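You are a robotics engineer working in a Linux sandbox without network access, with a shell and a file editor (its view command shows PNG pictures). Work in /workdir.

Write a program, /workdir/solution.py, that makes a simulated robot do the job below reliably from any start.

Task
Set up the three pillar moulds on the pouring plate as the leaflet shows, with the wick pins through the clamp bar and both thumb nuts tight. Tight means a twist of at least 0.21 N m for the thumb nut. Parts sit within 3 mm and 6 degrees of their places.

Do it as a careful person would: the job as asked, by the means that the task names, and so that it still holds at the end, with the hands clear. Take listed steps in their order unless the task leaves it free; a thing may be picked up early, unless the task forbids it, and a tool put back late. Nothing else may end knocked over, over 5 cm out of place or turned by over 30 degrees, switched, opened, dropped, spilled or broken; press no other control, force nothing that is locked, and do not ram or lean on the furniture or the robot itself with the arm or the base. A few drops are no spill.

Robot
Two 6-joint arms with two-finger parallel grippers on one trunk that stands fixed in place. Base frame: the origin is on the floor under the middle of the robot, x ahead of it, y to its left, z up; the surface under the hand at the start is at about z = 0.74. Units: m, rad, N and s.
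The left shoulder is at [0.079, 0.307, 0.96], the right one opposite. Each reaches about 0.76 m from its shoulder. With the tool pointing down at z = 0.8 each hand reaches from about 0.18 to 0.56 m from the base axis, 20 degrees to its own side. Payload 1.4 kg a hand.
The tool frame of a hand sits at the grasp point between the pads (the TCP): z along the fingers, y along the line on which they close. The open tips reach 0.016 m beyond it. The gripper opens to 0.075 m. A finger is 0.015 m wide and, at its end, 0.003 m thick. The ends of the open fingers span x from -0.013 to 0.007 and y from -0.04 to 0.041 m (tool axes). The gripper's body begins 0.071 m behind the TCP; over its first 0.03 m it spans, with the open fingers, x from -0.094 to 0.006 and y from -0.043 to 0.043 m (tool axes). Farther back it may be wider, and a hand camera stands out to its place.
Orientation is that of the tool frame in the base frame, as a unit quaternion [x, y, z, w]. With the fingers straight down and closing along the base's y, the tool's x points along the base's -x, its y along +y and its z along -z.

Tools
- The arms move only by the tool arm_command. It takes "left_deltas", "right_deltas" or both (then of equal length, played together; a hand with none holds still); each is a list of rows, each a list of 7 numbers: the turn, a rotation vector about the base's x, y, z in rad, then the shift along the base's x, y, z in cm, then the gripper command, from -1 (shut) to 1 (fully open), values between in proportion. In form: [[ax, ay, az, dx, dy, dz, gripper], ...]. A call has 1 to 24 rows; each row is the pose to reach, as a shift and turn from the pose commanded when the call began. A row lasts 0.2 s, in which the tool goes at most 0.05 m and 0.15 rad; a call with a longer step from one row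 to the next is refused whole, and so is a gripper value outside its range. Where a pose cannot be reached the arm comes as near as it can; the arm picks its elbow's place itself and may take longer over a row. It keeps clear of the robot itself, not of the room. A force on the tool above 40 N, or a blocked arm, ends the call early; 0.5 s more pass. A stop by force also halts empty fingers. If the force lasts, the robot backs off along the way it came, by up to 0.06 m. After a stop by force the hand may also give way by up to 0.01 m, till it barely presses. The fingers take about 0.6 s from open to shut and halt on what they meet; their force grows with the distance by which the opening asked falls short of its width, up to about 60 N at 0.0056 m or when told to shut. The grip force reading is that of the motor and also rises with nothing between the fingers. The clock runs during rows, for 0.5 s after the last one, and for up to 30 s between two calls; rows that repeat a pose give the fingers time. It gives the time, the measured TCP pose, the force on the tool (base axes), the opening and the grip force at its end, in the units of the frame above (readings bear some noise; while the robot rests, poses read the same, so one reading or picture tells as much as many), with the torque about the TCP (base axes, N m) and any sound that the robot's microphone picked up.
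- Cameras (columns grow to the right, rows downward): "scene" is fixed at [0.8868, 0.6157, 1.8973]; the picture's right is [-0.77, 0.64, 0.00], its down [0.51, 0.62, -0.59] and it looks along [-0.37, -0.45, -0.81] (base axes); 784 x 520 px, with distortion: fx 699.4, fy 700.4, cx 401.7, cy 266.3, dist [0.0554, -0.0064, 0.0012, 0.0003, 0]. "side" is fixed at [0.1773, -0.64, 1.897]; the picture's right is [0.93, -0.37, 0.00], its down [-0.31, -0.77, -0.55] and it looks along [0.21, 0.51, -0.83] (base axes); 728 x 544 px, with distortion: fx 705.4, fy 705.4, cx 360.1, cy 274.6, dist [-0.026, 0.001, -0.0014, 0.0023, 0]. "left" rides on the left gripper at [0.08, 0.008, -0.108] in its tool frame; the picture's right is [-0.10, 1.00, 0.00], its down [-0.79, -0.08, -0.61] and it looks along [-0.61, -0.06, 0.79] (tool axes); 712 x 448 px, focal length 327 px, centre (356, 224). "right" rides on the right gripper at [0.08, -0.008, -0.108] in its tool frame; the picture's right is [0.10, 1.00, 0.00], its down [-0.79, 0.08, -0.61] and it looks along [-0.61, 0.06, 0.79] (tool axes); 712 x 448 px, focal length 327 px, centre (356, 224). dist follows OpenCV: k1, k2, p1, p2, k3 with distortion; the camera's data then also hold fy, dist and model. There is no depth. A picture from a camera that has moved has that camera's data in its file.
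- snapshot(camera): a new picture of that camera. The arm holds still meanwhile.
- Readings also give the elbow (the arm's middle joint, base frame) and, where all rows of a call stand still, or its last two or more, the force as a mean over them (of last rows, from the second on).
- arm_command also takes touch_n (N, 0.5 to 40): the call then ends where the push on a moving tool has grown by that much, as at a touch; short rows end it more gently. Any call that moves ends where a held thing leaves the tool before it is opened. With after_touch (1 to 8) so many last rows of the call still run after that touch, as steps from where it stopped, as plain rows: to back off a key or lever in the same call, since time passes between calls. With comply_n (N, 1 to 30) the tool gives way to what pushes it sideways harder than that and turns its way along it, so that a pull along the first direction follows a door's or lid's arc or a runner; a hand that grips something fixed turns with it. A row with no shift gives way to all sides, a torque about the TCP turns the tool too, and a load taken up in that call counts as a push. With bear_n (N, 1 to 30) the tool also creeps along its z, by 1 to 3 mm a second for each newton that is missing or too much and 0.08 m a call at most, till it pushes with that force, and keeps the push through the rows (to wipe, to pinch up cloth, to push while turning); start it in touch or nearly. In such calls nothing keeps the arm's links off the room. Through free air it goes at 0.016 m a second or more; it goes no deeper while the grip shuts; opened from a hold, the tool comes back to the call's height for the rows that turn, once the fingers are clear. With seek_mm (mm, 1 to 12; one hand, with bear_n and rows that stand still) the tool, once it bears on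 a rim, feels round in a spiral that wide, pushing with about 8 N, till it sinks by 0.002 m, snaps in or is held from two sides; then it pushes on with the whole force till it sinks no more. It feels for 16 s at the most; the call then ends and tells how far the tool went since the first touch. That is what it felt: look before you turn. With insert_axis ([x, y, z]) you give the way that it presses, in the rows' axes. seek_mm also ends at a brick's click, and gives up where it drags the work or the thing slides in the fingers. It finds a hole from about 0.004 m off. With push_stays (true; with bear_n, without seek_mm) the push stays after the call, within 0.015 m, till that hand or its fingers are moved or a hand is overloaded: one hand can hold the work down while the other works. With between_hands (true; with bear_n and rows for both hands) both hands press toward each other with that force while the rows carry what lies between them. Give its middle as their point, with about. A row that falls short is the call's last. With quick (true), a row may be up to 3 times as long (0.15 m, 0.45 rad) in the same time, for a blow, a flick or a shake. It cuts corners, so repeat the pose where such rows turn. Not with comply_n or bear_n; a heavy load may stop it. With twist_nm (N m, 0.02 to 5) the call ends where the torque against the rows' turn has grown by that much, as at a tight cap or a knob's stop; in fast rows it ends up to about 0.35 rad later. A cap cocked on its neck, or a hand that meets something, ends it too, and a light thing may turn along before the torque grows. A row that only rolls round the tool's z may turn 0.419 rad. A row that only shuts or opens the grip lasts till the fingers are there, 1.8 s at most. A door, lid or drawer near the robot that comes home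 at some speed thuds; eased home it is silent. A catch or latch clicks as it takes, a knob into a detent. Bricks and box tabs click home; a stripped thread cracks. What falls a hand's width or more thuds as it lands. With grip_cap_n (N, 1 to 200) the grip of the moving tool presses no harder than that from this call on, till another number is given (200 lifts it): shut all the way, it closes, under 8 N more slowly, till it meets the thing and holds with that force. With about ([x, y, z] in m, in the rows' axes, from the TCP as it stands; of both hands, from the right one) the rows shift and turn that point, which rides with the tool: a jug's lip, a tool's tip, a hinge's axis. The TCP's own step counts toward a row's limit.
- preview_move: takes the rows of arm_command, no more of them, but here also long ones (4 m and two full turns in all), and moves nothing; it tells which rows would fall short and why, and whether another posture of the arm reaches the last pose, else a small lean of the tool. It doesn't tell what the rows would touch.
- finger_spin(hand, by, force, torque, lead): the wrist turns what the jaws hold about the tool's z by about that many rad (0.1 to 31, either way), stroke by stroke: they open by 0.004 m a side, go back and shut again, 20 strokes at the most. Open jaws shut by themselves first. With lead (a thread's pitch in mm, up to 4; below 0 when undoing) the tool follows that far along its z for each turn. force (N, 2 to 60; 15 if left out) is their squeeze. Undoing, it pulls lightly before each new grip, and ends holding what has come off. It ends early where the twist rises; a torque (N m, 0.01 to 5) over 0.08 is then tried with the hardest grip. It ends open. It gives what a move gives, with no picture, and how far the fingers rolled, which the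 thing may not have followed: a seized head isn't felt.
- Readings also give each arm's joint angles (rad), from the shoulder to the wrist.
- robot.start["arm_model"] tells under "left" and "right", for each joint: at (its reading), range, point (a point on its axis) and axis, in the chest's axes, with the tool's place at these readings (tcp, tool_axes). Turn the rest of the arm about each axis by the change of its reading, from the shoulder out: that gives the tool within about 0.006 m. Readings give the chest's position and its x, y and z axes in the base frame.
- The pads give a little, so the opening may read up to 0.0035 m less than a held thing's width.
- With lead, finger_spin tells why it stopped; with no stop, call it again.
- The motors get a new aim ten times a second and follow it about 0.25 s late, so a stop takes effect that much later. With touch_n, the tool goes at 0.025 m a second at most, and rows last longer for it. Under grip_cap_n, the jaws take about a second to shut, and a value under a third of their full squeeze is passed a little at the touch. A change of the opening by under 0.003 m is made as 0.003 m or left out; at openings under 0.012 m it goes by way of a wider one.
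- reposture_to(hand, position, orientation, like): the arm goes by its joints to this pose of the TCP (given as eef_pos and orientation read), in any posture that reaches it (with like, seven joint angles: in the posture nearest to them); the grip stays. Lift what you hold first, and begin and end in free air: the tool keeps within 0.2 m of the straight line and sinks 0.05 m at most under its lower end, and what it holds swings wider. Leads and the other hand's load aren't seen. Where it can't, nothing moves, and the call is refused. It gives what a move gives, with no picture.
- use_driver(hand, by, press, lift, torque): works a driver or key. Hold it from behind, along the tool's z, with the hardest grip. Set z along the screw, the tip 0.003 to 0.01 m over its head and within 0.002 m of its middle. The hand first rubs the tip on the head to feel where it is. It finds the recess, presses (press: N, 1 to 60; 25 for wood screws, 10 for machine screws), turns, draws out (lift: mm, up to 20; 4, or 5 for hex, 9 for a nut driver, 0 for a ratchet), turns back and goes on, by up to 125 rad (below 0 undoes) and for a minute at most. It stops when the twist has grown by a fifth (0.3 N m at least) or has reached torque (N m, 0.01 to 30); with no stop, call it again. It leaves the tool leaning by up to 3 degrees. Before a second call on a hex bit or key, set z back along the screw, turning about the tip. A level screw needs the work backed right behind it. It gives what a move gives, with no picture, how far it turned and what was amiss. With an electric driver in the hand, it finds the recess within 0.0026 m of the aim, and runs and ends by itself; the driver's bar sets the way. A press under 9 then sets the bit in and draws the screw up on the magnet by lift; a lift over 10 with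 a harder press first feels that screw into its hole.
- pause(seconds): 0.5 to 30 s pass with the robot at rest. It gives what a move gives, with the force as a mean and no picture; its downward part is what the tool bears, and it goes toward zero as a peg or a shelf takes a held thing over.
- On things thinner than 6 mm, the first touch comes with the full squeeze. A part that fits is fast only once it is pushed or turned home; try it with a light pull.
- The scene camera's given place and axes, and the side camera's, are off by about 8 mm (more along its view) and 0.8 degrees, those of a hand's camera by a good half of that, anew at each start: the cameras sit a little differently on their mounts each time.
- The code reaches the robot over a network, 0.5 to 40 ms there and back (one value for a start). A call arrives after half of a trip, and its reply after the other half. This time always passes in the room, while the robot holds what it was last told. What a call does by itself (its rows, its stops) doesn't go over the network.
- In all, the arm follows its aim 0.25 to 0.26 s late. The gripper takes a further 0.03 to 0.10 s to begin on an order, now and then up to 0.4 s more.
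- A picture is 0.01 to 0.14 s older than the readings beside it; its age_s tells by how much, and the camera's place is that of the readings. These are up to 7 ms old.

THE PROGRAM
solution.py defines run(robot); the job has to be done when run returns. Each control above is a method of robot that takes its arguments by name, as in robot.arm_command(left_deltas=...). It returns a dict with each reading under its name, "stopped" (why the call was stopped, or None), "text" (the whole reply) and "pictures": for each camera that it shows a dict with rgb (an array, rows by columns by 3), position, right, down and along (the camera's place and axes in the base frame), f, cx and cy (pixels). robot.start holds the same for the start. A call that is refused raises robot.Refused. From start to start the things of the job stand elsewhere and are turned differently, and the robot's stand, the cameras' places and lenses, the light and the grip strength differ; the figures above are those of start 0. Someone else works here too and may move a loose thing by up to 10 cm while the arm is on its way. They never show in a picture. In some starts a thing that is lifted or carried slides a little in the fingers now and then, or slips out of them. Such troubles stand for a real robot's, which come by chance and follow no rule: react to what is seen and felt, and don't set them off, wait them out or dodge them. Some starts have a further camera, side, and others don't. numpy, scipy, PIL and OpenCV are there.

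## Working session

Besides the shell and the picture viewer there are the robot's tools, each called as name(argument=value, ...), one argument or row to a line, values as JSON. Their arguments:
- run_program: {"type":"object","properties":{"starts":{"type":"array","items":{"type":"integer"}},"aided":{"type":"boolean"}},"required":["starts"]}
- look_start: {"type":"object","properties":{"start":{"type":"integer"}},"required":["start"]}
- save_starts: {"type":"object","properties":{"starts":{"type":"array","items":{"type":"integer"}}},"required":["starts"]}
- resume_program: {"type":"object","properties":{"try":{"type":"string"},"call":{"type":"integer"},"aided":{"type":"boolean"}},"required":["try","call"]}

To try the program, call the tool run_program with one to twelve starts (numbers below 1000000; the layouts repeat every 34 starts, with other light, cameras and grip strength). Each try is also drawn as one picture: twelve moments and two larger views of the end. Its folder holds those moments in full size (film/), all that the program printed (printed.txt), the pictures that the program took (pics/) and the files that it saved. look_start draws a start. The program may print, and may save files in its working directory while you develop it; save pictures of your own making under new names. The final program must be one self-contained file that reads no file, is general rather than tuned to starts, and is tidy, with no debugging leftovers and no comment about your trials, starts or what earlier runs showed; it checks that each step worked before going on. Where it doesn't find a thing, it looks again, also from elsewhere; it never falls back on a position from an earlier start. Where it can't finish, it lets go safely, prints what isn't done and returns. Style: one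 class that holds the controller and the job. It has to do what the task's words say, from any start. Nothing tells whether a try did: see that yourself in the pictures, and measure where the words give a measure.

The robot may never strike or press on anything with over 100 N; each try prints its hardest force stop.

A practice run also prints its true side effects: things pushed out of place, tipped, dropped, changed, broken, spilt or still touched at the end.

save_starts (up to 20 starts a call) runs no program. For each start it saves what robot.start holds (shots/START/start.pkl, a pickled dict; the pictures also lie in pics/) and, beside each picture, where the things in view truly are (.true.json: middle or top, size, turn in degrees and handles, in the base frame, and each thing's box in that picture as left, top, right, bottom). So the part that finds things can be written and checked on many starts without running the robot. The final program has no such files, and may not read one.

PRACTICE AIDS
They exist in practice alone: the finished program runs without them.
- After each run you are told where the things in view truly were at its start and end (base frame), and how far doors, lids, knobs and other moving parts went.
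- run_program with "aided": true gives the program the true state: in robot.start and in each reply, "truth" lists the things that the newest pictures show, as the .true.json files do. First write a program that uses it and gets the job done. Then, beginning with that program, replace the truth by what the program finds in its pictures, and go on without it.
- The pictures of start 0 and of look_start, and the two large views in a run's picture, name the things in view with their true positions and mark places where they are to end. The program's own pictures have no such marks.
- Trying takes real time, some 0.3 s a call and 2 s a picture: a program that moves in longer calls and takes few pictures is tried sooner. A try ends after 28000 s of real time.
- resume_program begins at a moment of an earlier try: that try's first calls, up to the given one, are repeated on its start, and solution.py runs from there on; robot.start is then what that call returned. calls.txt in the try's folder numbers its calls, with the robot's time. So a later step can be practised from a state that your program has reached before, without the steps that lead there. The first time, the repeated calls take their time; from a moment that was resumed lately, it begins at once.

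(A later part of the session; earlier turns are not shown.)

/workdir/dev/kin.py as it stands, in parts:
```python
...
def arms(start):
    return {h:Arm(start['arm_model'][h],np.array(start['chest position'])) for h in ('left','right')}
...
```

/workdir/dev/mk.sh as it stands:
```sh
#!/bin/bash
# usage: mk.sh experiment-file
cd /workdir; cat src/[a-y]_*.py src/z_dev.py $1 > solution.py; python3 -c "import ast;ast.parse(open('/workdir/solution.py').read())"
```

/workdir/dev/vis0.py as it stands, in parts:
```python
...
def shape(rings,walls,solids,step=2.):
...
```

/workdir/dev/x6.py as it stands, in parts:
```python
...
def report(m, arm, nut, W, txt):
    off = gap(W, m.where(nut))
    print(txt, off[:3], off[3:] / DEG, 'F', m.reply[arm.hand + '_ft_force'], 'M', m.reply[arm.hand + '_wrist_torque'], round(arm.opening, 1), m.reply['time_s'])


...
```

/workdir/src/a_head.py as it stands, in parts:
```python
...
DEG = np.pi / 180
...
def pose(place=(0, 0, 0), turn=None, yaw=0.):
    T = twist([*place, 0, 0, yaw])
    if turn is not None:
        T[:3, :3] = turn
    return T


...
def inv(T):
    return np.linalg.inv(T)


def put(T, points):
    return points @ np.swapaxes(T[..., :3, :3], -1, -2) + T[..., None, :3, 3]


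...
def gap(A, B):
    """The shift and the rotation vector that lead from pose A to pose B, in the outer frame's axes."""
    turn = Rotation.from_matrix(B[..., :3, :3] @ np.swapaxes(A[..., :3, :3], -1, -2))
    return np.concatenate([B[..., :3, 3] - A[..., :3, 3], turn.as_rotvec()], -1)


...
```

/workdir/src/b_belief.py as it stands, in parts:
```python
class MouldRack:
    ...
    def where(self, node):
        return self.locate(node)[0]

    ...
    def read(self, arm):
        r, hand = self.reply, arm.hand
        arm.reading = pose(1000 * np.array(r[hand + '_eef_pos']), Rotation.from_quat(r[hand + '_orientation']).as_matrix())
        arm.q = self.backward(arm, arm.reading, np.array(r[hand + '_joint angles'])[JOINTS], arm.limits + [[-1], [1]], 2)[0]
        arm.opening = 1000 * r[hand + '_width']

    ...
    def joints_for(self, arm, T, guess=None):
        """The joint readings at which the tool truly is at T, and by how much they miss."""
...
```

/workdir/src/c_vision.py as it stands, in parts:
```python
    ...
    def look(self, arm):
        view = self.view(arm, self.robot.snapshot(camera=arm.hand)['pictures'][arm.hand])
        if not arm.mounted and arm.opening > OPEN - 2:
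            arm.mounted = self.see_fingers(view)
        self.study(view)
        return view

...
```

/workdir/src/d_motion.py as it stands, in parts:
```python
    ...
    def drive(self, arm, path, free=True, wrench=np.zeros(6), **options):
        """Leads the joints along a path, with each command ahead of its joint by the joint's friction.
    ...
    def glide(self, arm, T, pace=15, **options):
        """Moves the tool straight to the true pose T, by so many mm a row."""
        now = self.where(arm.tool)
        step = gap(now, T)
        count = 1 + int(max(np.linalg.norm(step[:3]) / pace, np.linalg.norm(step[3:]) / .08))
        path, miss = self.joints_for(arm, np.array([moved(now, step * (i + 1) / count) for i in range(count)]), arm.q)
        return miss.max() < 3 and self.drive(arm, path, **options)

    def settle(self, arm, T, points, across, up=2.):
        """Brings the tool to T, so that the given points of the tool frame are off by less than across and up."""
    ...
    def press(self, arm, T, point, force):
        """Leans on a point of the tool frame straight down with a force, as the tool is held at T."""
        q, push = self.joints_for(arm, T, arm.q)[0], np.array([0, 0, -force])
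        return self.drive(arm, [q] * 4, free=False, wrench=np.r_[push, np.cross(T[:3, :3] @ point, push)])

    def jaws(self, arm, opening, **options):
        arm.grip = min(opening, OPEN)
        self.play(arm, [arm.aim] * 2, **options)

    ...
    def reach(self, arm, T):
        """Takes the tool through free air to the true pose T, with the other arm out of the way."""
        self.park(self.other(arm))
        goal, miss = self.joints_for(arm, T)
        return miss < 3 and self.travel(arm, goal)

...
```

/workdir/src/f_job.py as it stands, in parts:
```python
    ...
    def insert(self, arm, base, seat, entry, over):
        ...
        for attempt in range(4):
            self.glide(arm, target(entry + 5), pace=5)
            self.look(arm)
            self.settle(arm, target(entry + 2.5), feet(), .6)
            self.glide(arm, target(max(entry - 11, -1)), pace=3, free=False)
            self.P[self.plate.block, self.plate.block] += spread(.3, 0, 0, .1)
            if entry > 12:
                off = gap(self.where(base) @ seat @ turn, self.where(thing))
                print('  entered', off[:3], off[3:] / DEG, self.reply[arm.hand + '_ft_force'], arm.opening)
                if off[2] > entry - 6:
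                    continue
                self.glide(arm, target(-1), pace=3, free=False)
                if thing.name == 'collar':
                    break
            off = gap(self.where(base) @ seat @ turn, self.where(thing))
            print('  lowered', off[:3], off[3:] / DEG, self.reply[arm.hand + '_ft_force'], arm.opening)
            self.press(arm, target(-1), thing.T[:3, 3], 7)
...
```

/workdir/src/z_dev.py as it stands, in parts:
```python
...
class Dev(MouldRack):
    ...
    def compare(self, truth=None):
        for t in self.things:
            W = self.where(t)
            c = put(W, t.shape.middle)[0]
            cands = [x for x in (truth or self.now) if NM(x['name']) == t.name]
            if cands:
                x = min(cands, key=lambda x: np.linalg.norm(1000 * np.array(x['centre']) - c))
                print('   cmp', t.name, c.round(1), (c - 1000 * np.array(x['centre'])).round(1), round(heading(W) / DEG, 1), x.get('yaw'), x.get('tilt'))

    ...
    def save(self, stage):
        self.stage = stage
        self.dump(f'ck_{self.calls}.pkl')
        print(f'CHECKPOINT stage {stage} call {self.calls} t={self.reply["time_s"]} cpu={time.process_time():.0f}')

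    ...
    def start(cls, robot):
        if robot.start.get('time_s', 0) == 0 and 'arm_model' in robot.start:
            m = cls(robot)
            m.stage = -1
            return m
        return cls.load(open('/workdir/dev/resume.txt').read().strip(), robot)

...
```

```bash
cd /workdir; cat runs/022_start21/printed.txt | cut -c1-220 | head -26
```

```text
  look 332 right t=517.0 al=True [ 0.3 -0.1  0.1] [-0.1 -0.2 -0.3] ppl0.72 cba0.69 tnu0.65 0.1
  finds [] 1
  look 334 right t=519.7 al=True [-0.2  0.2  0. ] [0.  0.  0.1]  0.1
  finds [('collar', 0.73, [296.0, -194.0]), ('collar', 0.72, [295.0, -194.0])] 1
collar plan 2.1272512728148647 right 20.0
  look 336 right t=524.0 al=True [-0.6  0.4  0.8] [-0.1 -0.2  0.2] ppl0.71 tnu0.69 tnu0.68 cco0.71 0.1
  look 338 right t=525.7 al=True [-0.1 -0.7  0.6] [-0.  -0.2 -0.1] ppl0.73 tnu0.69 tnu0.67 cco0.67 0.2
  settle True 1 [[-0.4, -0.4, -1.0]] sag [-3. -2.  1. -1. -2. -2.] fr [1. 4. 2. 3. 3. 2.]
  jaws 0 20.8 37.2 528.4
  look 343 right t=533.9 al=True [ 1.1 -0.8 -1. ] [ 0.1  0.3 -0. ] ppl0.68 cba0.67 stu0.71 rtu0.62 htu0.66 cco0.65 0.4
  look 345 right t=535.6 al=True [ 0.1  0.3 -0.1] [-0.1  0.1  0. ] ppl0.67 cba0.67 stu0.72 rtu0.63 htu0.66 cco0.31 cco0.68 0.4
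  settle True 4 [[-0.0, -0.5, -1.2], [-0.0, -0.5, -1.2]] sag [ 2.  0. -5.  2.  0.  0.] fr [2. 4. 2. 2. 3. 2.]
  entered [-0.28  0.24 11.36] [-0.05  0.04 -0.  ] [0.3, 0.0, -0.2] 20.8
  look 352 right t=542.8 al=True [-0.5  0.6  0.2] [ 0. -0.  0.] ppl0.65 cba0.68 stu0.72 rtu0.65 htu0.66 cco0.33 cco0.68 0.3
  seen at [-0.67  0.64  2.34] [-0.06 -0.02  0.03]
  jaws 28 27.9 0.0 545.1
  look 356 right t=547.0 al=True [ 0.3 -0.9  0. ] [-0.  -0.  -0.1] ppl0.67 cba0.68 stu0.72 rtu0.61 htu0.67 cco0.69 0.2
  released at [-0.44 -0.69 -0.02] [  0.02   0.   120.  ]
CHECKPOINT stage 12 call 356 t=547.0 cpu=4
0 - - - - 1.1 0.5 0.4 0.3 0.3 0.3 0.4 0.4 0.4 0.4 0.4 0.4 0.3 0.3 0.4 0.5 1.1 - - - -
10 - - - - - 0.7 0.4 0.3 0.2 0.1 0.1 0.1 0.1 0.1 0.1 0.1 0.2 0.3 0.4 0.7 - - - - -
20 - - - - - 1.2 0.5 0.3 0.2 0.1 0.1 0.0 0.0 0.0 0.0 0.1 0.2 0.3 0.5 1.1 - - - - -
30 - - - - - - 0.8 0.4 0.2 0.1 0.1 0.0 0.0 0.0 0.1 0.1 0.2 0.4 0.7 - - - - - -
40 - - - - - - 1.2 0.5 0.3 0.2 0.1 0.0 0.0 0.0 0.1 0.2 0.3 0.5 1.2 - - - - - -
50 - - - - - - - 0.6 0.4 0.3 0.1 0.0 0.0 0.0 0.1 0.2 0.4 0.6 - - - - - - -
0.0 [  76.62   69.12   61.62   54.12   46.62   39.12   31.62   24.12   16.62    9.12    1.62   -5.88  -13.38  -20.88  -28.38  -35.88  -43.38  -50.88  -58.38  -65.88  -73.38  -80.88  -88.38  -95.88 -103.38]
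```

```bash
cd /workdir; cat > dev/x8.py <<'E'


def report(m, arm, nut, W, txt):
    off = gap(W, m.where(nut))
    print(txt, off[:3], off[3:] / DEG, 'F', m.reply[arm.hand + '_ft_force'], 'M', m.reply[arm.hand + '_wrist_torque'], round(arm.opening, 1), m.reply['time_s'])


def tru(m):
    print('     truth', [(x['centre'], x.get('yaw'), x.get('tilt'), {k: v for k, v in x.items() if k not in ('centre', 'yaw', 'tilt', 'name', 'size', 'box')}) for x in m.now if 'nut' in x['name'] and x['centre'][2] > .85])


def run(robot):
    m = Dev.start(robot)
    arm = m.arms['left']
    nut = arm.load
    seat = pose([-130, 0, 130])

    def W(h=0, yaw=0):
        return pose((m.where(m.plate) @ seat)[:3, 3] + [0, 0, h], yaw=yaw * DEG)

    def target(h, yaw):
        return W(h, yaw) @ inv(nut.T)

    def feet():
        return put(nut.T, nut.shape.feet)

    m.reach(arm, target(30, 50))
    m.look(arm)
    m.glide(arm, target(18, 50), pace=5)
    m.look(arm)
    m.settle(arm, target(15, 50), feet(), .6)
    m.glide(arm, target(8, 50), pace=2, free=False)
    report(m, arm, nut, W(0, 50), 'lowered')
    m.press(arm, target(8, 50), nut.T[:3, 3], 3)
    report(m, arm, nut, W(0, 50), 'pressed')
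    m.look(arm); tru(m)
    report(m, arm, nut, W(0, 50), 'seen')
    m.save(21)
    h = gap(W(), m.where(nut))[2]
    for yaw in (20, -10, -40, -70):
        path = m.joints_for(arm, np.array([target(h - 2, yaw + d) for d in (22.5, 15, 7.5, 0)]), arm.q)[0]
        m.drive(arm, path, free=False)
        report(m, arm, nut, W(0, yaw), 'turned')
        m.look(arm); tru(m)
        report(m, arm, nut, W(0, yaw), 'seen')
    m.save(22)
    m.glide(arm, target(h + 5, -70), pace=2, free=False)
    report(m, arm, nut, W(0, -70), 'pulled')
    m.look(arm); tru(m)
    report(m, arm, nut, W(0, -70), 'seen')
E
dev/mk.sh dev/x8.py; echo /workdir/runs/022_start21/ck_371.pkl > dev/resume.txt
```

```text
(no output)
```

resume_program(
  try="022_start21",
  call=371,
  aided=true,
)

```text
start 21: the program ran to its end; ended at 598 s after 20 calls; force stops 0; side effects: mr nut0 is still touched; picture: runs/023_start21/film.png
truly, at the start (base frame, m): pouring plate middle [0.455, 0.129, 0.822], turned -89.0 degrees; hexagon seal middle [0.391, 0.358, 0.761], turned -89.0 degrees; wick pin middle [0.49, 0.45, 0.805], turned -89.0 degrees; hexagon mould tube middle [0.3, -0.104, 0.793], turned -89.0 degrees; round seal middle [0.291, 0.356, 0.761], turned -89.0 degrees; wick pin middle [0.39, 0.448, 0.805], turned -89.0 degrees; round mould tube middle [0.5, -0.1, 0.793], turned -89.0 degrees; square seal middle [0.491, 0.36, 0.761], turned -89.0 degrees; wick pin middle [0.29, 0.446, 0.805], turned -89.0 degrees; square mould tube middle [0.4, -0.102, 0.793], turned -89.0 degrees; clamp bar middle [0.305, 0.126, 0.757], turned -89.0 degrees; nylon collar middle [0.301, -0.194, 0.755], turned -89.0 degrees; nylon collar middle [0.366, -0.193, 0.755], turned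 -89.0 degrees; thumb nut middle [0.436, -0.191, 0.758], turned -89.0 degrees; thumb nut middle [0.506, -0.19, 0.758], turned -89.0 degrees; lavender pane middle [0.553, 0.62, 0.807], turned -90.0 degrees
truly, at the end (base frame, m): pouring plate middle [0.455, 0.129, 0.822], turned -89.0 degrees; hexagon seal middle [0.454, 0.207, 0.773], turned -149.0 degrees; wick pin middle [0.454, 0.207, 0.829], turned -154.0 degrees; hexagon mould tube middle [0.454, 0.207, 0.818], turned -89.0 degrees; round seal middle [0.455, 0.13, 0.774], turned -178.0 degrees; round mould tube middle [0.455, 0.129, 0.818], turned -68.0 degrees; square seal middle [0.457, 0.051, 0.773], turned -89.0 degrees; wick pin middle [0.456, 0.051, 0.829], turned -146.0 degrees; square mould tube middle [0.456, 0.051, 0.817], turned 2.0 degrees; clamp bar middle [0.455, 0.128, 0.867], turned -89.0 degrees; nylon collar middle [0.457, -0.001, 0.876], turned -121.0 degrees; nylon collar middle [0.453, 0.259, 0.88], turned -30.0 degrees; thumb nut middle [0.452, 0.26, 0.904], turned -109.0 degrees; thumb nut middle [0.506, -0.19, 0.758], turned -89.0 degrees; pillar mould work board middle [0.395, 0.128, 0.745], turned -89.0 degrees; pillar mould leaflet middle [0.73, 0.196, 0.873], turned -86.0 degrees
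1.5, -0.7, 1.4] M [-0.01, 0.02, 0.02] 29.0 586.8
  press lag [  1.  20.  14.   3. -19.   2.] tau [ 0.45  1.71  1.11  0.05 -0.48  0.03]
pressed [-0.61  0.19  9.55] [ 0.25  0.06 -0.04] F [-0.6, 1.2, 4.7] M [0.01, -0.05, 0.01] 29.0 588.3
  look 381 left t=588.3 al=True [0.2 0.2 0.6] [-0.1 -0.   0. ] cba0.63 cco0.38 tnu0.68 0.2
     truth [([0.451, 0.259, 0.901], 9.0, 0, {'foot_top_z': [0.893, 0.909]})]
seen [-0.56  0.36 10.07] [0.15 0.03 0.01] F [-0.6, 1.2, 4.7] M [0.01, -0.05, 0.01] 29.0 588.3
CHECKPOINT stage 21 call 381 t=588.3 cpu=2
turned [1.12 0.81 9.82] [ 0.03 -0.28  0.3 ] F [1.3, -1.0, -0.3] M [0.01, 0.03, 0.04] 29.0 590.1
  look 383 left t=590.1 al=True [-0.4 -0.4 -0.3] [ 0.1  0.  -0.1] cba0.69 htu0.66 cco0.34 tnu0.67 0.2
     truth [([0.452, 0.259, 0.9], -20.0, 0, {'foot_top_z': [0.893, 0.908]})]
seen [0.61 0.17 9.59] [ 0.1  -0.24  0.21] F [1.3, -1.0, -0.3] M [0.01, 0.03, 0.04] 29.0 590.1
turned [0.51 0.41 9.87] [ 0.39 -0.15  0.47] F [2.5, 0.3, -1.0] M [0.01, 0.1, 0.06] 29.0 591.9
  look 385 left t=591.9 al=True [-0.  -0.2 -0.1] [ 0.   0.1 -0.1] ppl0.63 cba0.71 rtu0.65 htu0.69 cco0.36 tnu0.65 0.3
     truth [([0.452, 0.259, 0.9], -50.0, 0, {'foot_top_z': [0.892, 0.908]})]
seen [ 0.3  -0.04  9.65] [ 0.4  -0.05  0.39] F [2.5, 0.3, -1.0] M [0.01, 0.1, 0.06] 29.0 591.9
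turned [0.8  0.29 7.95] [0.38 0.26 0.2 ] F [0.2, 0.8, -0.7] M [0.04, 0.07, -0.01] 29.0 593.8
  look 387 left t=593.8 al=True [ 0.  -0.4 -0.1] [ 0.  -0.1  0. ] ppl0.67 cba0.71 stu0.70 rtu0.66 htu0.69 cco0.38 tnu0.66 0.3
     truth [([0.453, 0.259, 0.899], -80.0, 1, {'foot_top_z': [0.891, 0.906]})]
seen [ 0.85 -0.12  8.01] [0.42 0.18 0.23] F [0.2, 0.8, -0.7] M [0.04, 0.07, -0.01] 29.0 593.8
turned [0.34 0.64 6.76] [0.6  0.08 0.01] F [-0.9, -1.0, -1.2] M [0.0, -0.02, 0.01] 29.0 595.7
  look 389 left t=595.7 al=True [ 0.  -0.4 -0.5] [-0.1 -0.1  0. ] ppl0.64 cba0.71 rtu0.68 htu0.68 cco0.46 tnu0.65 0.4
     truth [([0.453, 0.259, 0.897], -109.0, 1, {'foot_top_z': [0.89, 0.905]})]
seen [ 0.42 -0.06  6.61] [ 0.29 -0.07  0.02] F [-0.9, -1.0, -1.2] M [0.0, -0.02, 0.01] 29.0 595.7
CHECKPOINT stage 22 call 389 t=595.7 cpu=3
pulled [-0.38 -0.61 13.78] [0.49 0.22 0.02] F [-0.3, 0.6, -1.0] M [0.01, -0.01, 0.01] 29.0 597.9
  look 391 left t=597.9 al=True [ 0.1  0.5 -0.3] [0. 0. 0.] ppl0.67 cba0.66 rtu0.66 htu0.66 cco0.42 tnu0.65 0.4
     truth [([0.452, 0.26, 0.904], -109.0, 0, {'foot_top_z': [0.897, 0.912]})]
seen [-0.24 -0.09 13.38] [0.39 0.18 0.06] F [-0.3, 0.6, -1.0] M [0.01, -0.01, 0.01] 29.0 597.9
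```

```bash
cd /workdir; cat runs/023_start21/printed.txt | cut -c1-220 | head -22
```

```text
  look 374 left t=582.0 al=True [-0.9  1.1  0.4] [ 0.  -0.   0.1] cba0.63 cco0.46 tnu0.67 0.2
  look 376 left t=583.6 al=True [0.1 0.2 0.5] [-0.   0.   0.1] cba0.59 cco0.42 tnu0.67 0.2
  settle True 2 [[-0.5, 0.0, -1.8], [-0.5, 0.0, -1.8]] sag [ 5. -3. -2. -2.  9.  5.] fr [2. 7. 3. 2. 5. 3.]
lowered [-0.5  -0.11  9.86] [ 0.25 -0.06  0.04] F [-1.5, -0.7, 1.4] M [-0.01, 0.02, 0.02] 29.0 586.8
  press lag [  1.  20.  14.   3. -19.   2.] tau [ 0.45  1.71  1.11  0.05 -0.48  0.03]
pressed [-0.61  0.19  9.55] [ 0.25  0.06 -0.04] F [-0.6, 1.2, 4.7] M [0.01, -0.05, 0.01] 29.0 588.3
  look 381 left t=588.3 al=True [0.2 0.2 0.6] [-0.1 -0.   0. ] cba0.63 cco0.38 tnu0.68 0.2
     truth [([0.451, 0.259, 0.901], 9.0, 0, {'foot_top_z': [0.893, 0.909]})]
seen [-0.56  0.36 10.07] [0.15 0.03 0.01] F [-0.6, 1.2, 4.7] M [0.01, -0.05, 0.01] 29.0 588.3
CHECKPOINT stage 21 call 381 t=588.3 cpu=2
turned [1.12 0.81 9.82] [ 0.03 -0.28  0.3 ] F [1.3, -1.0, -0.3] M [0.01, 0.03, 0.04] 29.0 590.1
  look 383 left t=590.1 al=True [-0.4 -0.4 -0.3] [ 0.1  0.  -0.1] cba0.69 htu0.66 cco0.34 tnu0.67 0.2
     truth [([0.452, 0.259, 0.9], -20.0, 0, {'foot_top_z': [0.893, 0.908]})]
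seen [0.61 0.17 9.59] [ 0.1  -0.24  0.21] F [1.3, -1.0, -0.3] M [0.01, 0.03, 0.04] 29.0 590.1
turned [0.51 0.41 9.87] [ 0.39 -0.15  0.47] F [2.5, 0.3, -1.0] M [0.01, 0.1, 0.06] 29.0 591.9
  look 385 left t=591.9 al=True [-0.  -0.2 -0.1] [ 0.   0.1 -0.1] ppl0.63 cba0.71 rtu0.65 htu0.69 cco0.36 tnu0.65 0.3
     truth [([0.452, 0.259, 0.9], -50.0, 0, {'foot_top_z': [0.892, 0.908]})]
seen [ 0.3  -0.04  9.65] [ 0.4  -0.05  0.39] F [2.5, 0.3, -1.0] M [0.01, 0.1, 0.06] 29.0 591.9
turned [0.8  0.29 7.95] [0.38 0.26 0.2 ] F [0.2, 0.8, -0.7] M [0.04, 0.07, -0.01] 29.0 593.8
  look 387 left t=593.8 al=True [ 0.  -0.4 -0.1] [ 0.  -0.1  0. ] ppl0.67 cba0.71 stu0.70 rtu0.66 htu0.69 cco0.38 tnu0.66 0.3
     truth [([0.453, 0.259, 0.899], -80.0, 1, {'foot_top_z': [0.891, 0.906]})]
seen [ 0.85 -0.12  8.01] [0.42 0.18 0.23] F [0.2, 0.8, -0.7] M [0.04, 0.07, -0.01] 29.0 593.8
```

```bash
cd /workdir; python3 - <<'E'
s=open('dev/x8.py').read()
s=s[:s.index("    m.reach(arm, target(30, 50))")]+'''    def step(txt, yaw):
        report(m, arm, nut, W(0, yaw), txt)
        m.look(arm); tru(m)
        report(m, arm, nut, W(0, yaw), '   seen')

    m.press(arm, target(4, -70), nut.T[:3, 3], 2)
    step('pressed', -70)
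    m.press(arm, target(2, -70), nut.T[:3, 3], 4)
    step('pressed', -70)
    link = inv(nut.T)
    for k in range(6):
        h = gap(W(), m.where(nut))[2]
        m.drive(arm, [arm.q], free=False)
        m.jaws(arm, 37)
        path = m.joints_for(arm, np.array([W(h, yaw) @ link for yaw in np.arange(-62.5, 51, 7.5)]), arm.q)[0]
        m.drive(arm, path)
        m.settle(arm, W(h, 50) @ link, feet(), 1)
        m.jaws(arm, 0)
        step('gripped', 50)
        h = gap(W(), m.where(nut))[2]
        path = m.joints_for(arm, np.array([target(h - 3, yaw) for yaw in np.arange(42.5, -71, -7.5)]), arm.q)[0]
        m.drive(arm, path, free=False)
        step('turned', -70)
        m.save(23 + k)
        link = inv(nut.T)
'''
open('dev/x9.py','w').write(s)
E
dev/mk.sh dev/x9.py; echo /workdir/runs/023_start21/ck_389.pkl > dev/resume.txt
```

```text
(no output)
```

resume_program(
  try="023_start21",
  call=389,
  aided=true,
)

```text
start 21: the program ran to its end; ended at 675 s after 49 calls; force stops 0; side effects: mr nut0 is still touched; picture: runs/024_start21/film.png
truly, at the start (base frame, m): pouring plate middle [0.455, 0.129, 0.822], turned -89.0 degrees; hexagon seal middle [0.391, 0.358, 0.761], turned -89.0 degrees; wick pin middle [0.49, 0.45, 0.805], turned -89.0 degrees; hexagon mould tube middle [0.3, -0.104, 0.793], turned -89.0 degrees; round seal middle [0.291, 0.356, 0.761], turned -89.0 degrees; wick pin middle [0.39, 0.448, 0.805], turned -89.0 degrees; round mould tube middle [0.5, -0.1, 0.793], turned -89.0 degrees; square seal middle [0.491, 0.36, 0.761], turned -89.0 degrees; wick pin middle [0.29, 0.446, 0.805], turned -89.0 degrees; square mould tube middle [0.4, -0.102, 0.793], turned -89.0 degrees; clamp bar middle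 [0.305, 0.126, 0.757], turned -89.0 degrees; nylon collar middle [0.301, -0.194, 0.755], turned -89.0 degrees; nylon collar middle [0.366, -0.193, 0.755], turned -89.0 degrees; thumb nut middle [0.436, -0.191, 0.758], turned -89.0 degrees; thumb nut middle [0.506, -0.19, 0.758], turned -89.0 degrees; lavender pane middle [0.553, 0.62, 0.807], turned -90.0 degrees
truly, at the end (base frame, m): pouring plate middle [0.455, 0.129, 0.822], turned -89.0 degrees; hexagon seal middle [0.454, 0.207, 0.773], turned -149.0 degrees; wick pin middle [0.453, 0.207, 0.829], turned -154.0 degrees; hexagon mould tube middle [0.454, 0.207, 0.818], turned -89.0 degrees; round seal middle [0.455, 0.13, 0.774], turned -178.0 degrees; wick pin middle [0.455, 0.128, 0.83], turned -142.0 degrees; round mould tube middle [0.455, 0.129, 0.818], turned -68.0 degrees; square seal middle [0.457, 0.051, 0.773], turned -89.0 degrees; wick pin middle [0.456, 0.051, 0.829], turned -146.0 degrees; square mould tube middle [0.456, 0.051, 0.817], turned 2.0 degrees; clamp bar middle [0.455, 0.128, 0.867], turned -89.0 degrees; nylon collar middle [0.457, -0.001, 0.876], turned -125.0 degrees; nylon collar middle [0.453, 0.258, 0.88], turned -30.0 degrees; thumb nut middle [0.453, 0.259, 0.893], turned -97.0 degrees; thumb nut middle [0.506, -0.19, 0.758], turned -89.0 degrees; pillar mould work board middle [0.395, 0.128, 0.745], turned -89.0 degrees
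, 0, {'foot_top_z': [0.887, 0.902]})]
   seen [ 0.52 -0.18  4.8 ] [-0.2  -0.08  0.09] F [0.1, -1.1, 0.1] M [0.02, 0.01, 0.04] 28.5 645.8
turned [0.34 0.37 4.45] [-0.21  0.13  0.7 ] F [0.0, -0.1, 1.0] M [-0.04, 0.29, 0.05] 28.5 650.0
  look 424 left t=650.0 al=True [-0.2 -0.  -0. ] [ 0.  -0.1  0.1] ppl0.66 cba0.70 rtu0.66 htu0.69 cco0.42 tnu0.67 0.3
     truth [([0.453, 0.259, 0.894], 142.0, 0, {'foot_top_z': [0.887, 0.902]})]
   seen [0.5  0.13 4.28] [-0.24 -0.03  0.76] F [0.0, -0.1, 1.0] M [-0.04, 0.29, 0.05] 28.5 650.0
CHECKPOINT stage 26 call 424 t=650.0 cpu=4
  jaws 37 36.4 0.0 652.3
  settle True 0 [[0.8, 0.2, -0.1], [0.8, 0.2, -0.1]] sag [ 3. -0. -1.  2.  2.  3.] fr [2. 7. 3. 3. 4. 3.]
  jaws 0 28.5 33.5 658.1
gripped [ 1.43 -0.29  4.05] [-0.17 -0.17 -0.08] F [-2.5, 1.1, -0.1] M [-0.16, -0.17, 0.01] 28.5 658.1
  look 429 left t=658.1 al=True [-0.1  1.1  0.7] [-0.2 -0.   0. ] cba0.66 cco0.39 tnu0.67 0.2
     truth [([0.453, 0.259, 0.894], 142.0, 0, {'foot_top_z': [0.887, 0.902]})]
   seen [1.2  0.57 4.45] [-0.27 -0.17 -0.08] F [-2.5, 1.1, -0.1] M [-0.16, -0.17, 0.01] 28.5 658.1
turned [ 1.41 -1.55  4.46] [-0.35 -0.11  0.89] F [1.1, -2.0, 0.0] M [-0.13, 0.3, 0.07] 28.5 662.3
  look 431 left t=662.3 al=True [-0.5  0.2 -0.9] [-0.1 -0.1 -0. ] ppl0.64 cba0.67 rtu0.69 htu0.68 cco0.37 tnu0.69 0.4
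     truth [([0.453, 0.259, 0.894], 23.0, 0, {'foot_top_z': [0.886, 0.901]})]
   seen [ 0.87 -1.36  3.77] [-0.4  -0.22  0.85] F [1.1, -2.0, 0.0] M [-0.13, 0.3, 0.07] 28.5 662.3
CHECKPOINT stage 27 call 431 t=662.3 cpu=5
  jaws 37 37.5 0.0 664.6
  settle True 0 [[-0.8, -0.2, -0.1], [-0.8, -0.2, -0.1]] sag [ 3.  1. -2.  2.  2.  2.] fr [2. 7. 3. 3. 4. 3.]
  jaws 0 28.5 34.0 670.4
gripped [ 0.3  -0.53  3.43] [-0.    0.03 -0.05] F [0.9, -1.0, -0.3] M [-0.09, 0.0, 0.01] 28.5 670.4
  look 436 left t=670.4 al=True [0.  0.3 0.8] [-0.2  0.   0. ] cba0.69 cco0.37 tnu0.67 0.2
     truth [([0.453, 0.259, 0.894], 23.0, 0, {'foot_top_z': [0.886, 0.901]})]
   seen [ 0.35 -0.25  3.85] [-0.12  0.06 -0.04] F [0.9, -1.0, -0.3] M [-0.09, 0.0, 0.01] 28.5 670.4
turned [ 0.69 -0.93  4.14] [-0.15  0.01  0.71] F [1.4, 0.9, 0.1] M [-0.11, 0.3, 0.03] 28.5 674.7
  look 438 left t=674.7 al=True [-0.2  0.7 -0.9] [ 0.  -0.1 -0.1] ppl0.66 cba0.68 rtu0.67 htu0.69 cco0.35 tnu0.69 0.3
     truth [([0.453, 0.259, 0.893], -97.0, 0, {'foot_top_z': [0.886, 0.901]})]
   seen [ 0.44 -0.39  3.23] [-0.17 -0.13  0.63] F [1.4, 0.9, 0.1] M [-0.11, 0.3, 0.03] 28.5 674.7
CHECKPOINT stage 28 call 438 t=674.7 cpu=5
```

```bash
cd /workdir; grep -v -e look -e "press lag" runs/024_start21/printed.txt | cut -c1-160
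```

```text
pressed [ 0.47 -0.68  4.99] [ 0.26  0.08 -0.03] F [-1.1, 0.1, 4.5] M [0.04, -0.1, -0.03] 29.0 597.4
     truth [([0.453, 0.259, 0.896], -108.0, 0, {'foot_top_z': [0.888, 0.903]})]
   seen [ 0.57 -0.26  5.09] [ 0.18  0.07 -0.02] F [-1.1, 0.1, 4.5] M [0.04, -0.1, -0.03] 29.0 597.4
pressed [ 0.44 -0.24  4.77] [ 0.27  0.14 -0.13] F [-1.0, 0.6, 8.4] M [0.03, 0.02, -0.05] 29.0 599.2
     truth [([0.453, 0.259, 0.896], -108.0, 0, {'foot_top_z': [0.888, 0.903]})]
   seen [ 0.67 -0.2   5.08] [ 0.17  0.03 -0.06] F [-1.0, 0.6, 8.4] M [0.03, 0.02, -0.05] 29.0 599.2
  jaws 37 36.9 0.0 601.5
  settle True 2 [[-0.4, -0.0, -0.5], [-0.4, -0.0, -0.5]] sag [ 3. -1. -0. -2.  4.  2.] fr [2. 7. 3. 2. 4. 3.]
  jaws 0 29.0 33.8 609.0
gripped [-0.28 -0.88  3.78] [-0.01  0.17 -0.12] F [-0.6, 0.5, 0.6] M [0.02, 0.0, 0.03] 29.0 609.0
     truth [([0.453, 0.259, 0.896], -108.0, 0, {'foot_top_z': [0.888, 0.903]})]
   seen [0.57 0.61 5.52] [-0.09  0.04 -0.2 ] F [-0.6, 0.5, 0.6] M [0.02, 0.0, 0.03] 29.0 609.0
turned [ 1.18 -0.02  5.28] [-0.05 -0.34  0.55] F [-1.0, -0.1, 1.4] M [-0.04, 0.08, 0.0] 28.6 613.2
     truth [([0.453, 0.259, 0.896], 138.0, 0, {'foot_top_z': [0.888, 0.903]})]
   seen [ 0.67 -0.3   4.95] [-0.23 -0.47  0.55] F [-1.0, -0.1, 1.4] M [-0.04, 0.08, 0.0] 28.6 613.2
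CHECKPOINT stage 23 call 402 t=613.2 cpu=2
  jaws 37 36.6 0.1 615.5
  settle True 0 [[0.6, 0.6, 0.6], [0.6, 0.6, 0.6]] sag [ 3. -1.  0. -2.  4.  3.] fr [2. 7. 3. 2. 4. 3.]
  jaws 0 28.6 33.0 621.1
gripped [ 1.9  -0.28  5.7 ] [-0.02 -0.31  0.13] F [0.1, 0.6, -0.8] M [-0.07, -0.17, -0.04] 28.6 621.1
     truth [([0.453, 0.259, 0.896], 138.0, 0, {'foot_top_z': [0.888, 0.903]})]
   seen [ 1.19 -0.2   5.89] [-0.2  -0.3   0.24] F [0.1, 0.6, -0.8] M [-0.07, -0.17, -0.04] 28.6 621.1
turned [ 1.17 -0.23  5.74] [-0.44 -0.09  0.8 ] F [-0.2, -0.5, 1.1] M [-0.05, 0.17, 0.04] 28.5 625.3
     truth [([0.453, 0.259, 0.895], 19.0, 0, {'foot_top_z': [0.888, 0.903]})]
   seen [ 0.66 -0.29  5.28] [-0.52 -0.27  0.64] F [-0.2, -0.5, 1.1] M [-0.05, 0.17, 0.04] 28.5 625.3
CHECKPOINT stage 24 call 409 t=625.3 cpu=3
  jaws 37 36.4 0.1 627.5
  settle True 0 [[0.3, 0.4, 0.4], [0.3, 0.4, 0.4]] sag [ 3. -1. -2.  0.  1.  3.] fr [2. 7. 3. 2. 4. 3.]
  jaws 0 28.5 33.0 632.8
gripped [ 1.93 -0.62  5.68] [ 0.13 -0.46 -0.04] F [-1.2, 0.4, -0.3] M [-0.14, -0.23, 0.01] 28.5 632.8
     truth [([0.453, 0.259, 0.895], 20.0, 0, {'foot_top_z': [0.888, 0.903]})]
   seen [ 1.13 -0.55  4.82] [-0.07 -0.14  0.03] F [-1.2, 0.4, -0.3] M [-0.14, -0.23, 0.01] 28.5 632.8
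turned [ 1.13 -0.65  4.9 ] [-0.42  0.04  0.77] F [-0.6, 0.5, 1.9] M [-0.17, 0.16, 0.02] 28.5 637.1
     truth [([0.453, 0.259, 0.895], -99.0, 0, {'foot_top_z': [0.887, 0.902]})]
   seen [ 0.7  -0.8   4.13] [-0.4  -0.19  0.64] F [-0.6, 0.5, 1.9] M [-0.17, 0.16, 0.02] 28.5 637.1
CHECKPOINT stage 25 call 416 t=637.1 cpu=3
  jaws 37 36.4 0.1 639.4
  settle True 1 [[0.5, 0.2, 1.0], [0.5, 0.2, 1.0]] sag [ 2. -1.  0. -1.  0.  2.] fr [2. 7. 3. 2. 3. 3.]
  jaws 0 28.5 33.7 645.8
gripped [ 0.58 -0.13  5.12] [-0.22 -0.09  0.18] F [0.1, -1.1, 0.1] M [0.02, 0.01, 0.04] 28.5 645.8
     truth [([0.453, 0.259, 0.895], -99.0, 0, {'foot_top_z': [0.887, 0.902]})]
   seen [ 0.52 -0.18  4.8 ] [-0.2  -0.08  0.09] F [0.1, -1.1, 0.1] M [0.02, 0.01, 0.04] 28.5 645.8
turned [0.34 0.37 4.45] [-0.21  0.13  0.7 ] F [0.0, -0.1, 1.0] M [-0.04, 0.29, 0.05] 28.5 650.0
     truth [([0.453, 0.259, 0.894], 142.0, 0, {'foot_top_z': [0.887, 0.902]})]
   seen [0.5  0.13 4.28] [-0.24 -0.03  0.76] F [0.0, -0.1, 1.0] M [-0.04, 0.29, 0.05] 28.5 650.0
CHECKPOINT stage 26 call 424 t=650.0 cpu=4
  jaws 37 36.4 0.0 652.3
  settle True 0 [[0.8, 0.2, -0.1], [0.8, 0.2, -0.1]] sag [ 3. -0. -1.  2.  2.  3.] fr [2. 7. 3. 3. 4. 3.]
  jaws 0 28.5 33.5 658.1
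gripped [ 1.43 -0.29  4.05] [-0.17 -0.17 -0.08] F [-2.5, 1.1, -0.1] M [-0.16, -0.17, 0.01] 28.5 658.1
     truth [([0.453, 0.259, 0.894], 142.0, 0, {'foot_top_z': [0.887, 0.902]})]
   seen [1.2  0.57 4.45] [-0.27 -0.17 -0.08] F [-2.5, 1.1, -0.1] M [-0.16, -0.17, 0.01] 28.5 658.1
turned [ 1.41 -1.55  4.46] [-0.35 -0.11  0.89] F [1.1, -2.0, 0.0] M [-0.13, 0.3, 0.07] 28.5 662.3
     truth [([0.453, 0.259, 0.894], 23.0, 0, {'foot_top_z': [0.886, 0.901]})]
   seen [ 0.87 -1.36  3.77] [-0.4  -0.22  0.85] F [1.1, -2.0, 0.0] M [-0.13, 0.3, 0.07] 28.5 662.3
CHECKPOINT stage 27 call 431 t=662.3 cpu=5
  jaws 37 37.5 0.0 664.6
  settle True 0 [[-0.8, -0.2, -0.1], [-0.8, -0.2, -0.1]] sag [ 3.  1. -2.  2.  2.  2.] fr [2. 7. 3. 3. 4. 3.]
  jaws 0 28.5 34.0 670.4
gripped [ 0.3  -0.53  3.43] [-0.    0.03 -0.05] F [0.9, -1.0, -0.3] M [-0.09, 0.0, 0.01] 28.5 670.4
     truth [([0.453, 0.259, 0.894], 23.0, 0, {'foot_top_z': [0.886, 0.901]})]
   seen [ 0.35 -0.25  3.85] [-0.12  0.06 -0.04] F [0.9, -1.0, -0.3] M [-0.09, 0.0, 0.01] 28.5 670.4
turned [ 0.69 -0.93  4.14] [-0.15  0.01  0.71] F [1.4, 0.9, 0.1] M [-0.11, 0.3, 0.03] 28.5 674.7
     truth [([0.453, 0.259, 0.893], -97.0, 0, {'foot_top_z': [0.886, 0.901]})]
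   seen [ 0.44 -0.39  3.23] [-0.17 -0.13  0.63] F [1.4, 0.9, 0.1] M [-0.11, 0.3, 0.03] 28.5 674.7
CHECKPOINT stage 28 call 438 t=674.7 cpu=5
```

```bash
cd /workdir; python3 - <<'E'
s=open('dev/x8.py').read()
s=s.replace("if 'nut' in x['name'] and x['centre'][2] > .85","if x['name'][-3:] in ('nut', 'lar', 'bar', 'ate') and x['centre'][2] > .82").replace("x.get('tilt'), {k: v for k, v in x.items() if k not in ('centre', 'yaw', 'tilt', 'name', 'size', 'box')})","x.get('tilt'))")
s=s[:s.index("    m.reach(arm, target(30, 50))")]+'''    def step(txt, yaw):
        m.look(arm); tru(m)
        report(m, arm, nut, W(0, yaw), '   seen')

    link = inv(nut.T)
    for k in range(9):
        h = gap(W(), m.where(nut))[2]
        m.drive(arm, [arm.q], free=False)
        m.jaws(arm, 37)
        path = m.joints_for(arm, np.array([W(h, yaw) @ link for yaw in np.arange(-62.5, 51, 7.5)]), arm.q)[0]
        m.drive(arm, path)
        m.settle(arm, W(h, 50) @ link, feet(), 1)
        m.jaws(arm, 0)
        h = gap(W(), m.where(nut))[2]
        m.save(30 + k)
        for yaw in np.arange(20, -71, -30):
            path = m.joints_for(arm, np.array([target(h - 1, yaw + d) for d in (22.5, 15, 7.5, 0)]), arm.q)[0]
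            m.drive(arm, path, free=False, twist_nm=.3)
            report(m, arm, nut, W(0, yaw), 'turned')
            if m.reply['stopped'] or m.reply['left_wrist_torque'][2] > .25:
                print(m.reply['text'])
                step('end', yaw)
                m.save(50)
                return
        step('turned', -70)
        link = inv(nut.T)
'''
open('dev/x9.py','w').write(s)
E
dev/mk.sh dev/x9.py; echo /workdir/runs/024_start21/ck_438.pkl > dev/resume.txt
```

```text
(no output)
```

resume_program(
  try="024_start21",
  call=438,
  aided=true,
)

```text
start 21: the program ran to its end; ended at 804 s after 82 calls; force stops 0; side effects: mr nut0 is still touched; picture: runs/025_start21/film.png
truly, at the start (base frame, m): pouring plate middle [0.455, 0.129, 0.822], turned -89.0 degrees; hexagon seal middle [0.391, 0.358, 0.761], turned -89.0 degrees; wick pin middle [0.49, 0.45, 0.805], turned -89.0 degrees; hexagon mould tube middle [0.3, -0.104, 0.793], turned -89.0 degrees; round seal middle [0.291, 0.356, 0.761], turned -89.0 degrees; wick pin middle [0.39, 0.448, 0.805], turned -89.0 degrees; round mould tube middle [0.5, -0.1, 0.793], turned -89.0 degrees; square seal middle [0.491, 0.36, 0.761], turned -89.0 degrees; wick pin middle [0.29, 0.446, 0.805], turned -89.0 degrees; square mould tube middle [0.4, -0.102, 0.793], turned -89.0 degrees; clamp bar middle [0.305, 0.126, 0.757], turned -89.0 degrees; nylon collar middle [0.301, -0.194, 0.755], turned -89.0 degrees; nylon collar middle [0.366, -0.193, 0.755], turned -89.0 degrees; thumb nut middle [0.436, -0.191, 0.758], turned -89.0 degrees; thumb nut middle [0.506, -0.19, 0.758], turned -89.0 degrees; lavender pane middle [0.553, 0.62, 0.807], turned -90.0 degrees
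truly, at the end (base frame, m): pouring plate middle [0.455, 0.129, 0.822], turned -89.0 degrees; hexagon seal middle [0.453, 0.207, 0.773], turned -149.0 degrees; wick pin middle [0.453, 0.207, 0.829], turned -154.0 degrees; hexagon mould tube middle [0.454, 0.207, 0.818], turned -89.0 degrees; round seal middle [0.455, 0.13, 0.774], turned -178.0 degrees; wick pin middle [0.455, 0.128, 0.83], turned -142.0 degrees; round mould tube middle [0.455, 0.129, 0.818], turned -68.0 degrees; square seal middle [0.457, 0.051, 0.773], turned -89.0 degrees; square mould tube middle [0.456, 0.051, 0.817], turned 2.0 degrees; clamp bar middle [0.455, 0.128, 0.868], turned -89.0 degrees; nylon collar middle [0.458, 0.0, 0.879], turned -125.0 degrees; nylon collar middle [0.453, 0.259, 0.878], turned -52.0 degrees; thumb nut middle [0.453, 0.259, 0.89], turned -98.0 degrees; thumb nut middle [0.506, -0.19, 0.758], turned -89.0 degrees; pillar mould work board middle [0.395, 0.128, 0.745], turned -89.0 degrees; pillar mould leaflet middle [0.73, 0.196, 0.873], turned -86.0 degrees
0.0] 28.3 773.1
turned [ 0.06 -0.81  2.16] [-0.24  0.16  0.51] F [-2.1, 0.0, -0.1] M [-0.04, 0.0, 0.0] 28.3 774.8
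  look 502 left t=774.8 al=True [-0.1  0.3  0.3] [ 0.1 -0.1  0.1] ppl0.65 cba0.68 rtu0.64 htu0.68 cco0.45 tnu0.70 0.4
     truth [([0.455, 0.129, 0.822], -89.0, 0), ([0.455, 0.128, 0.868], -89.0, 0), ([0.457, -0.001, 0.878], -126.0, 0), ([0.454, 0.259, 0.879], -52.0, 0), ([0.453, 0.259, 0.891], 143.0, 0)]
   seen [ 0.42 -0.75  0.82] [-0.42 -0.23  0.49] F [-2.1, 0.0, -0.1] M [-0.04, 0.0, 0.0] 28.3 774.8
  jaws 37 37.4 0.0 777.3
  settle True 0 [[-0.3, -0.3, 0.6], [-0.3, -0.3, 0.6]] sag [ 2. -0. -3.  3.  2.  4.] fr [2. 7. 3. 3. 4. 3.]
  jaws 0 28.3 33.5 782.9
CHECKPOINT stage 37 call 506 t=782.9 cpu=4
turned [ 0.89 -0.12  1.83] [0.04 0.03 0.53] F [-1.3, -0.6, 0.4] M [0.0, -0.07, 0.01] 28.3 784.5
turned [ 0.34 -0.18  1.67] [0.01 0.09 0.38] F [0.1, -0.2, 1.3] M [-0.07, 0.06, 0.04] 28.3 786.0
turned [-0.08  0.08  1.56] [0.03 0.2  0.2 ] F [-1.3, -1.1, -0.7] M [0.14, -0.17, 0.03] 28.3 787.6
turned [0.24 0.54 1.81] [0.12 0.23 0.27] F [0.1, -0.2, 0.6] M [0.03, 0.07, 0.0] 28.3 789.1
  look 511 left t=789.1 al=True [-0.2 -0.4  0.3] [ 0. -0. -0.] ppl0.65 cba0.67 rtu0.65 htu0.69 cco0.51 tnu0.68 0.3
     truth [([0.455, 0.129, 0.822], -89.0, 0), ([0.455, 0.128, 0.868], -89.0, 0), ([0.457, -0.001, 0.878], -125.0, 0), ([0.454, 0.259, 0.878], -53.0, 0), ([0.453, 0.259, 0.89], 22.0, 0)]
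   seen [0.02 0.14 1.47] [0.07 0.21 0.27] F [0.1, -0.2, 0.6] M [0.03, 0.07, 0.0] 28.3 789.1
  jaws 37 37.4 0.1 791.6
  settle True 0 [[0.8, 0.3, -0.6], [0.8, 0.3, -0.6]] sag [ 2. -1. -4.  5.  1.  4.] fr [2. 7. 4. 3. 4. 3.]
  jaws 0 28.3 33.4 797.4
CHECKPOINT stage 38 call 515 t=797.4 cpu=4
turned [ 2.25 -0.05  1.68] [ 0.01 -0.41  0.49] F [1.0, -1.2, 0.3] M [0.05, 0.04, 0.02] 28.3 799.0
turned [ 1.77 -0.51  1.36] [-0.17 -0.06  0.45] F [-0.4, -1.1, 0.2] M [0.04, -0.07, 0.03] 28.3 800.5
turned [ 0.75 -0.91  1.39] [-0.05  0.29  0.04] F [-1.2, -0.8, -0.4] M [0.05, -0.17, 0.05] 28.3 802.1
turned [-0.08 -0.71  1.43] [ 0.    0.3  -0.21] F [-1.8, -0.4, -0.8] M [0.04, -0.14, 0.01] 28.3 803.6
  look 520 left t=803.6 al=True [ 0.7  0.  -0.2] [-0.1  0.  -0. ] ppl0.65 cba0.59 rtu0.65 htu0.69 cco0.70 tnu0.67 0.3
     truth [([0.455, 0.129, 0.822], -89.0, 0), ([0.455, 0.128, 0.868], -89.0, 0), ([0.458, 0.0, 0.879], -125.0, 0), ([0.453, 0.259, 0.878], -52.0, 0), ([0.453, 0.259, 0.89], -98.0, 0)]
   seen [ 0.37 -0.32  0.09] [-0.26  0.16 -0.29] F [-1.8, -0.4, -0.8] M [0.04, -0.14, 0.01] 28.3 803.6
```

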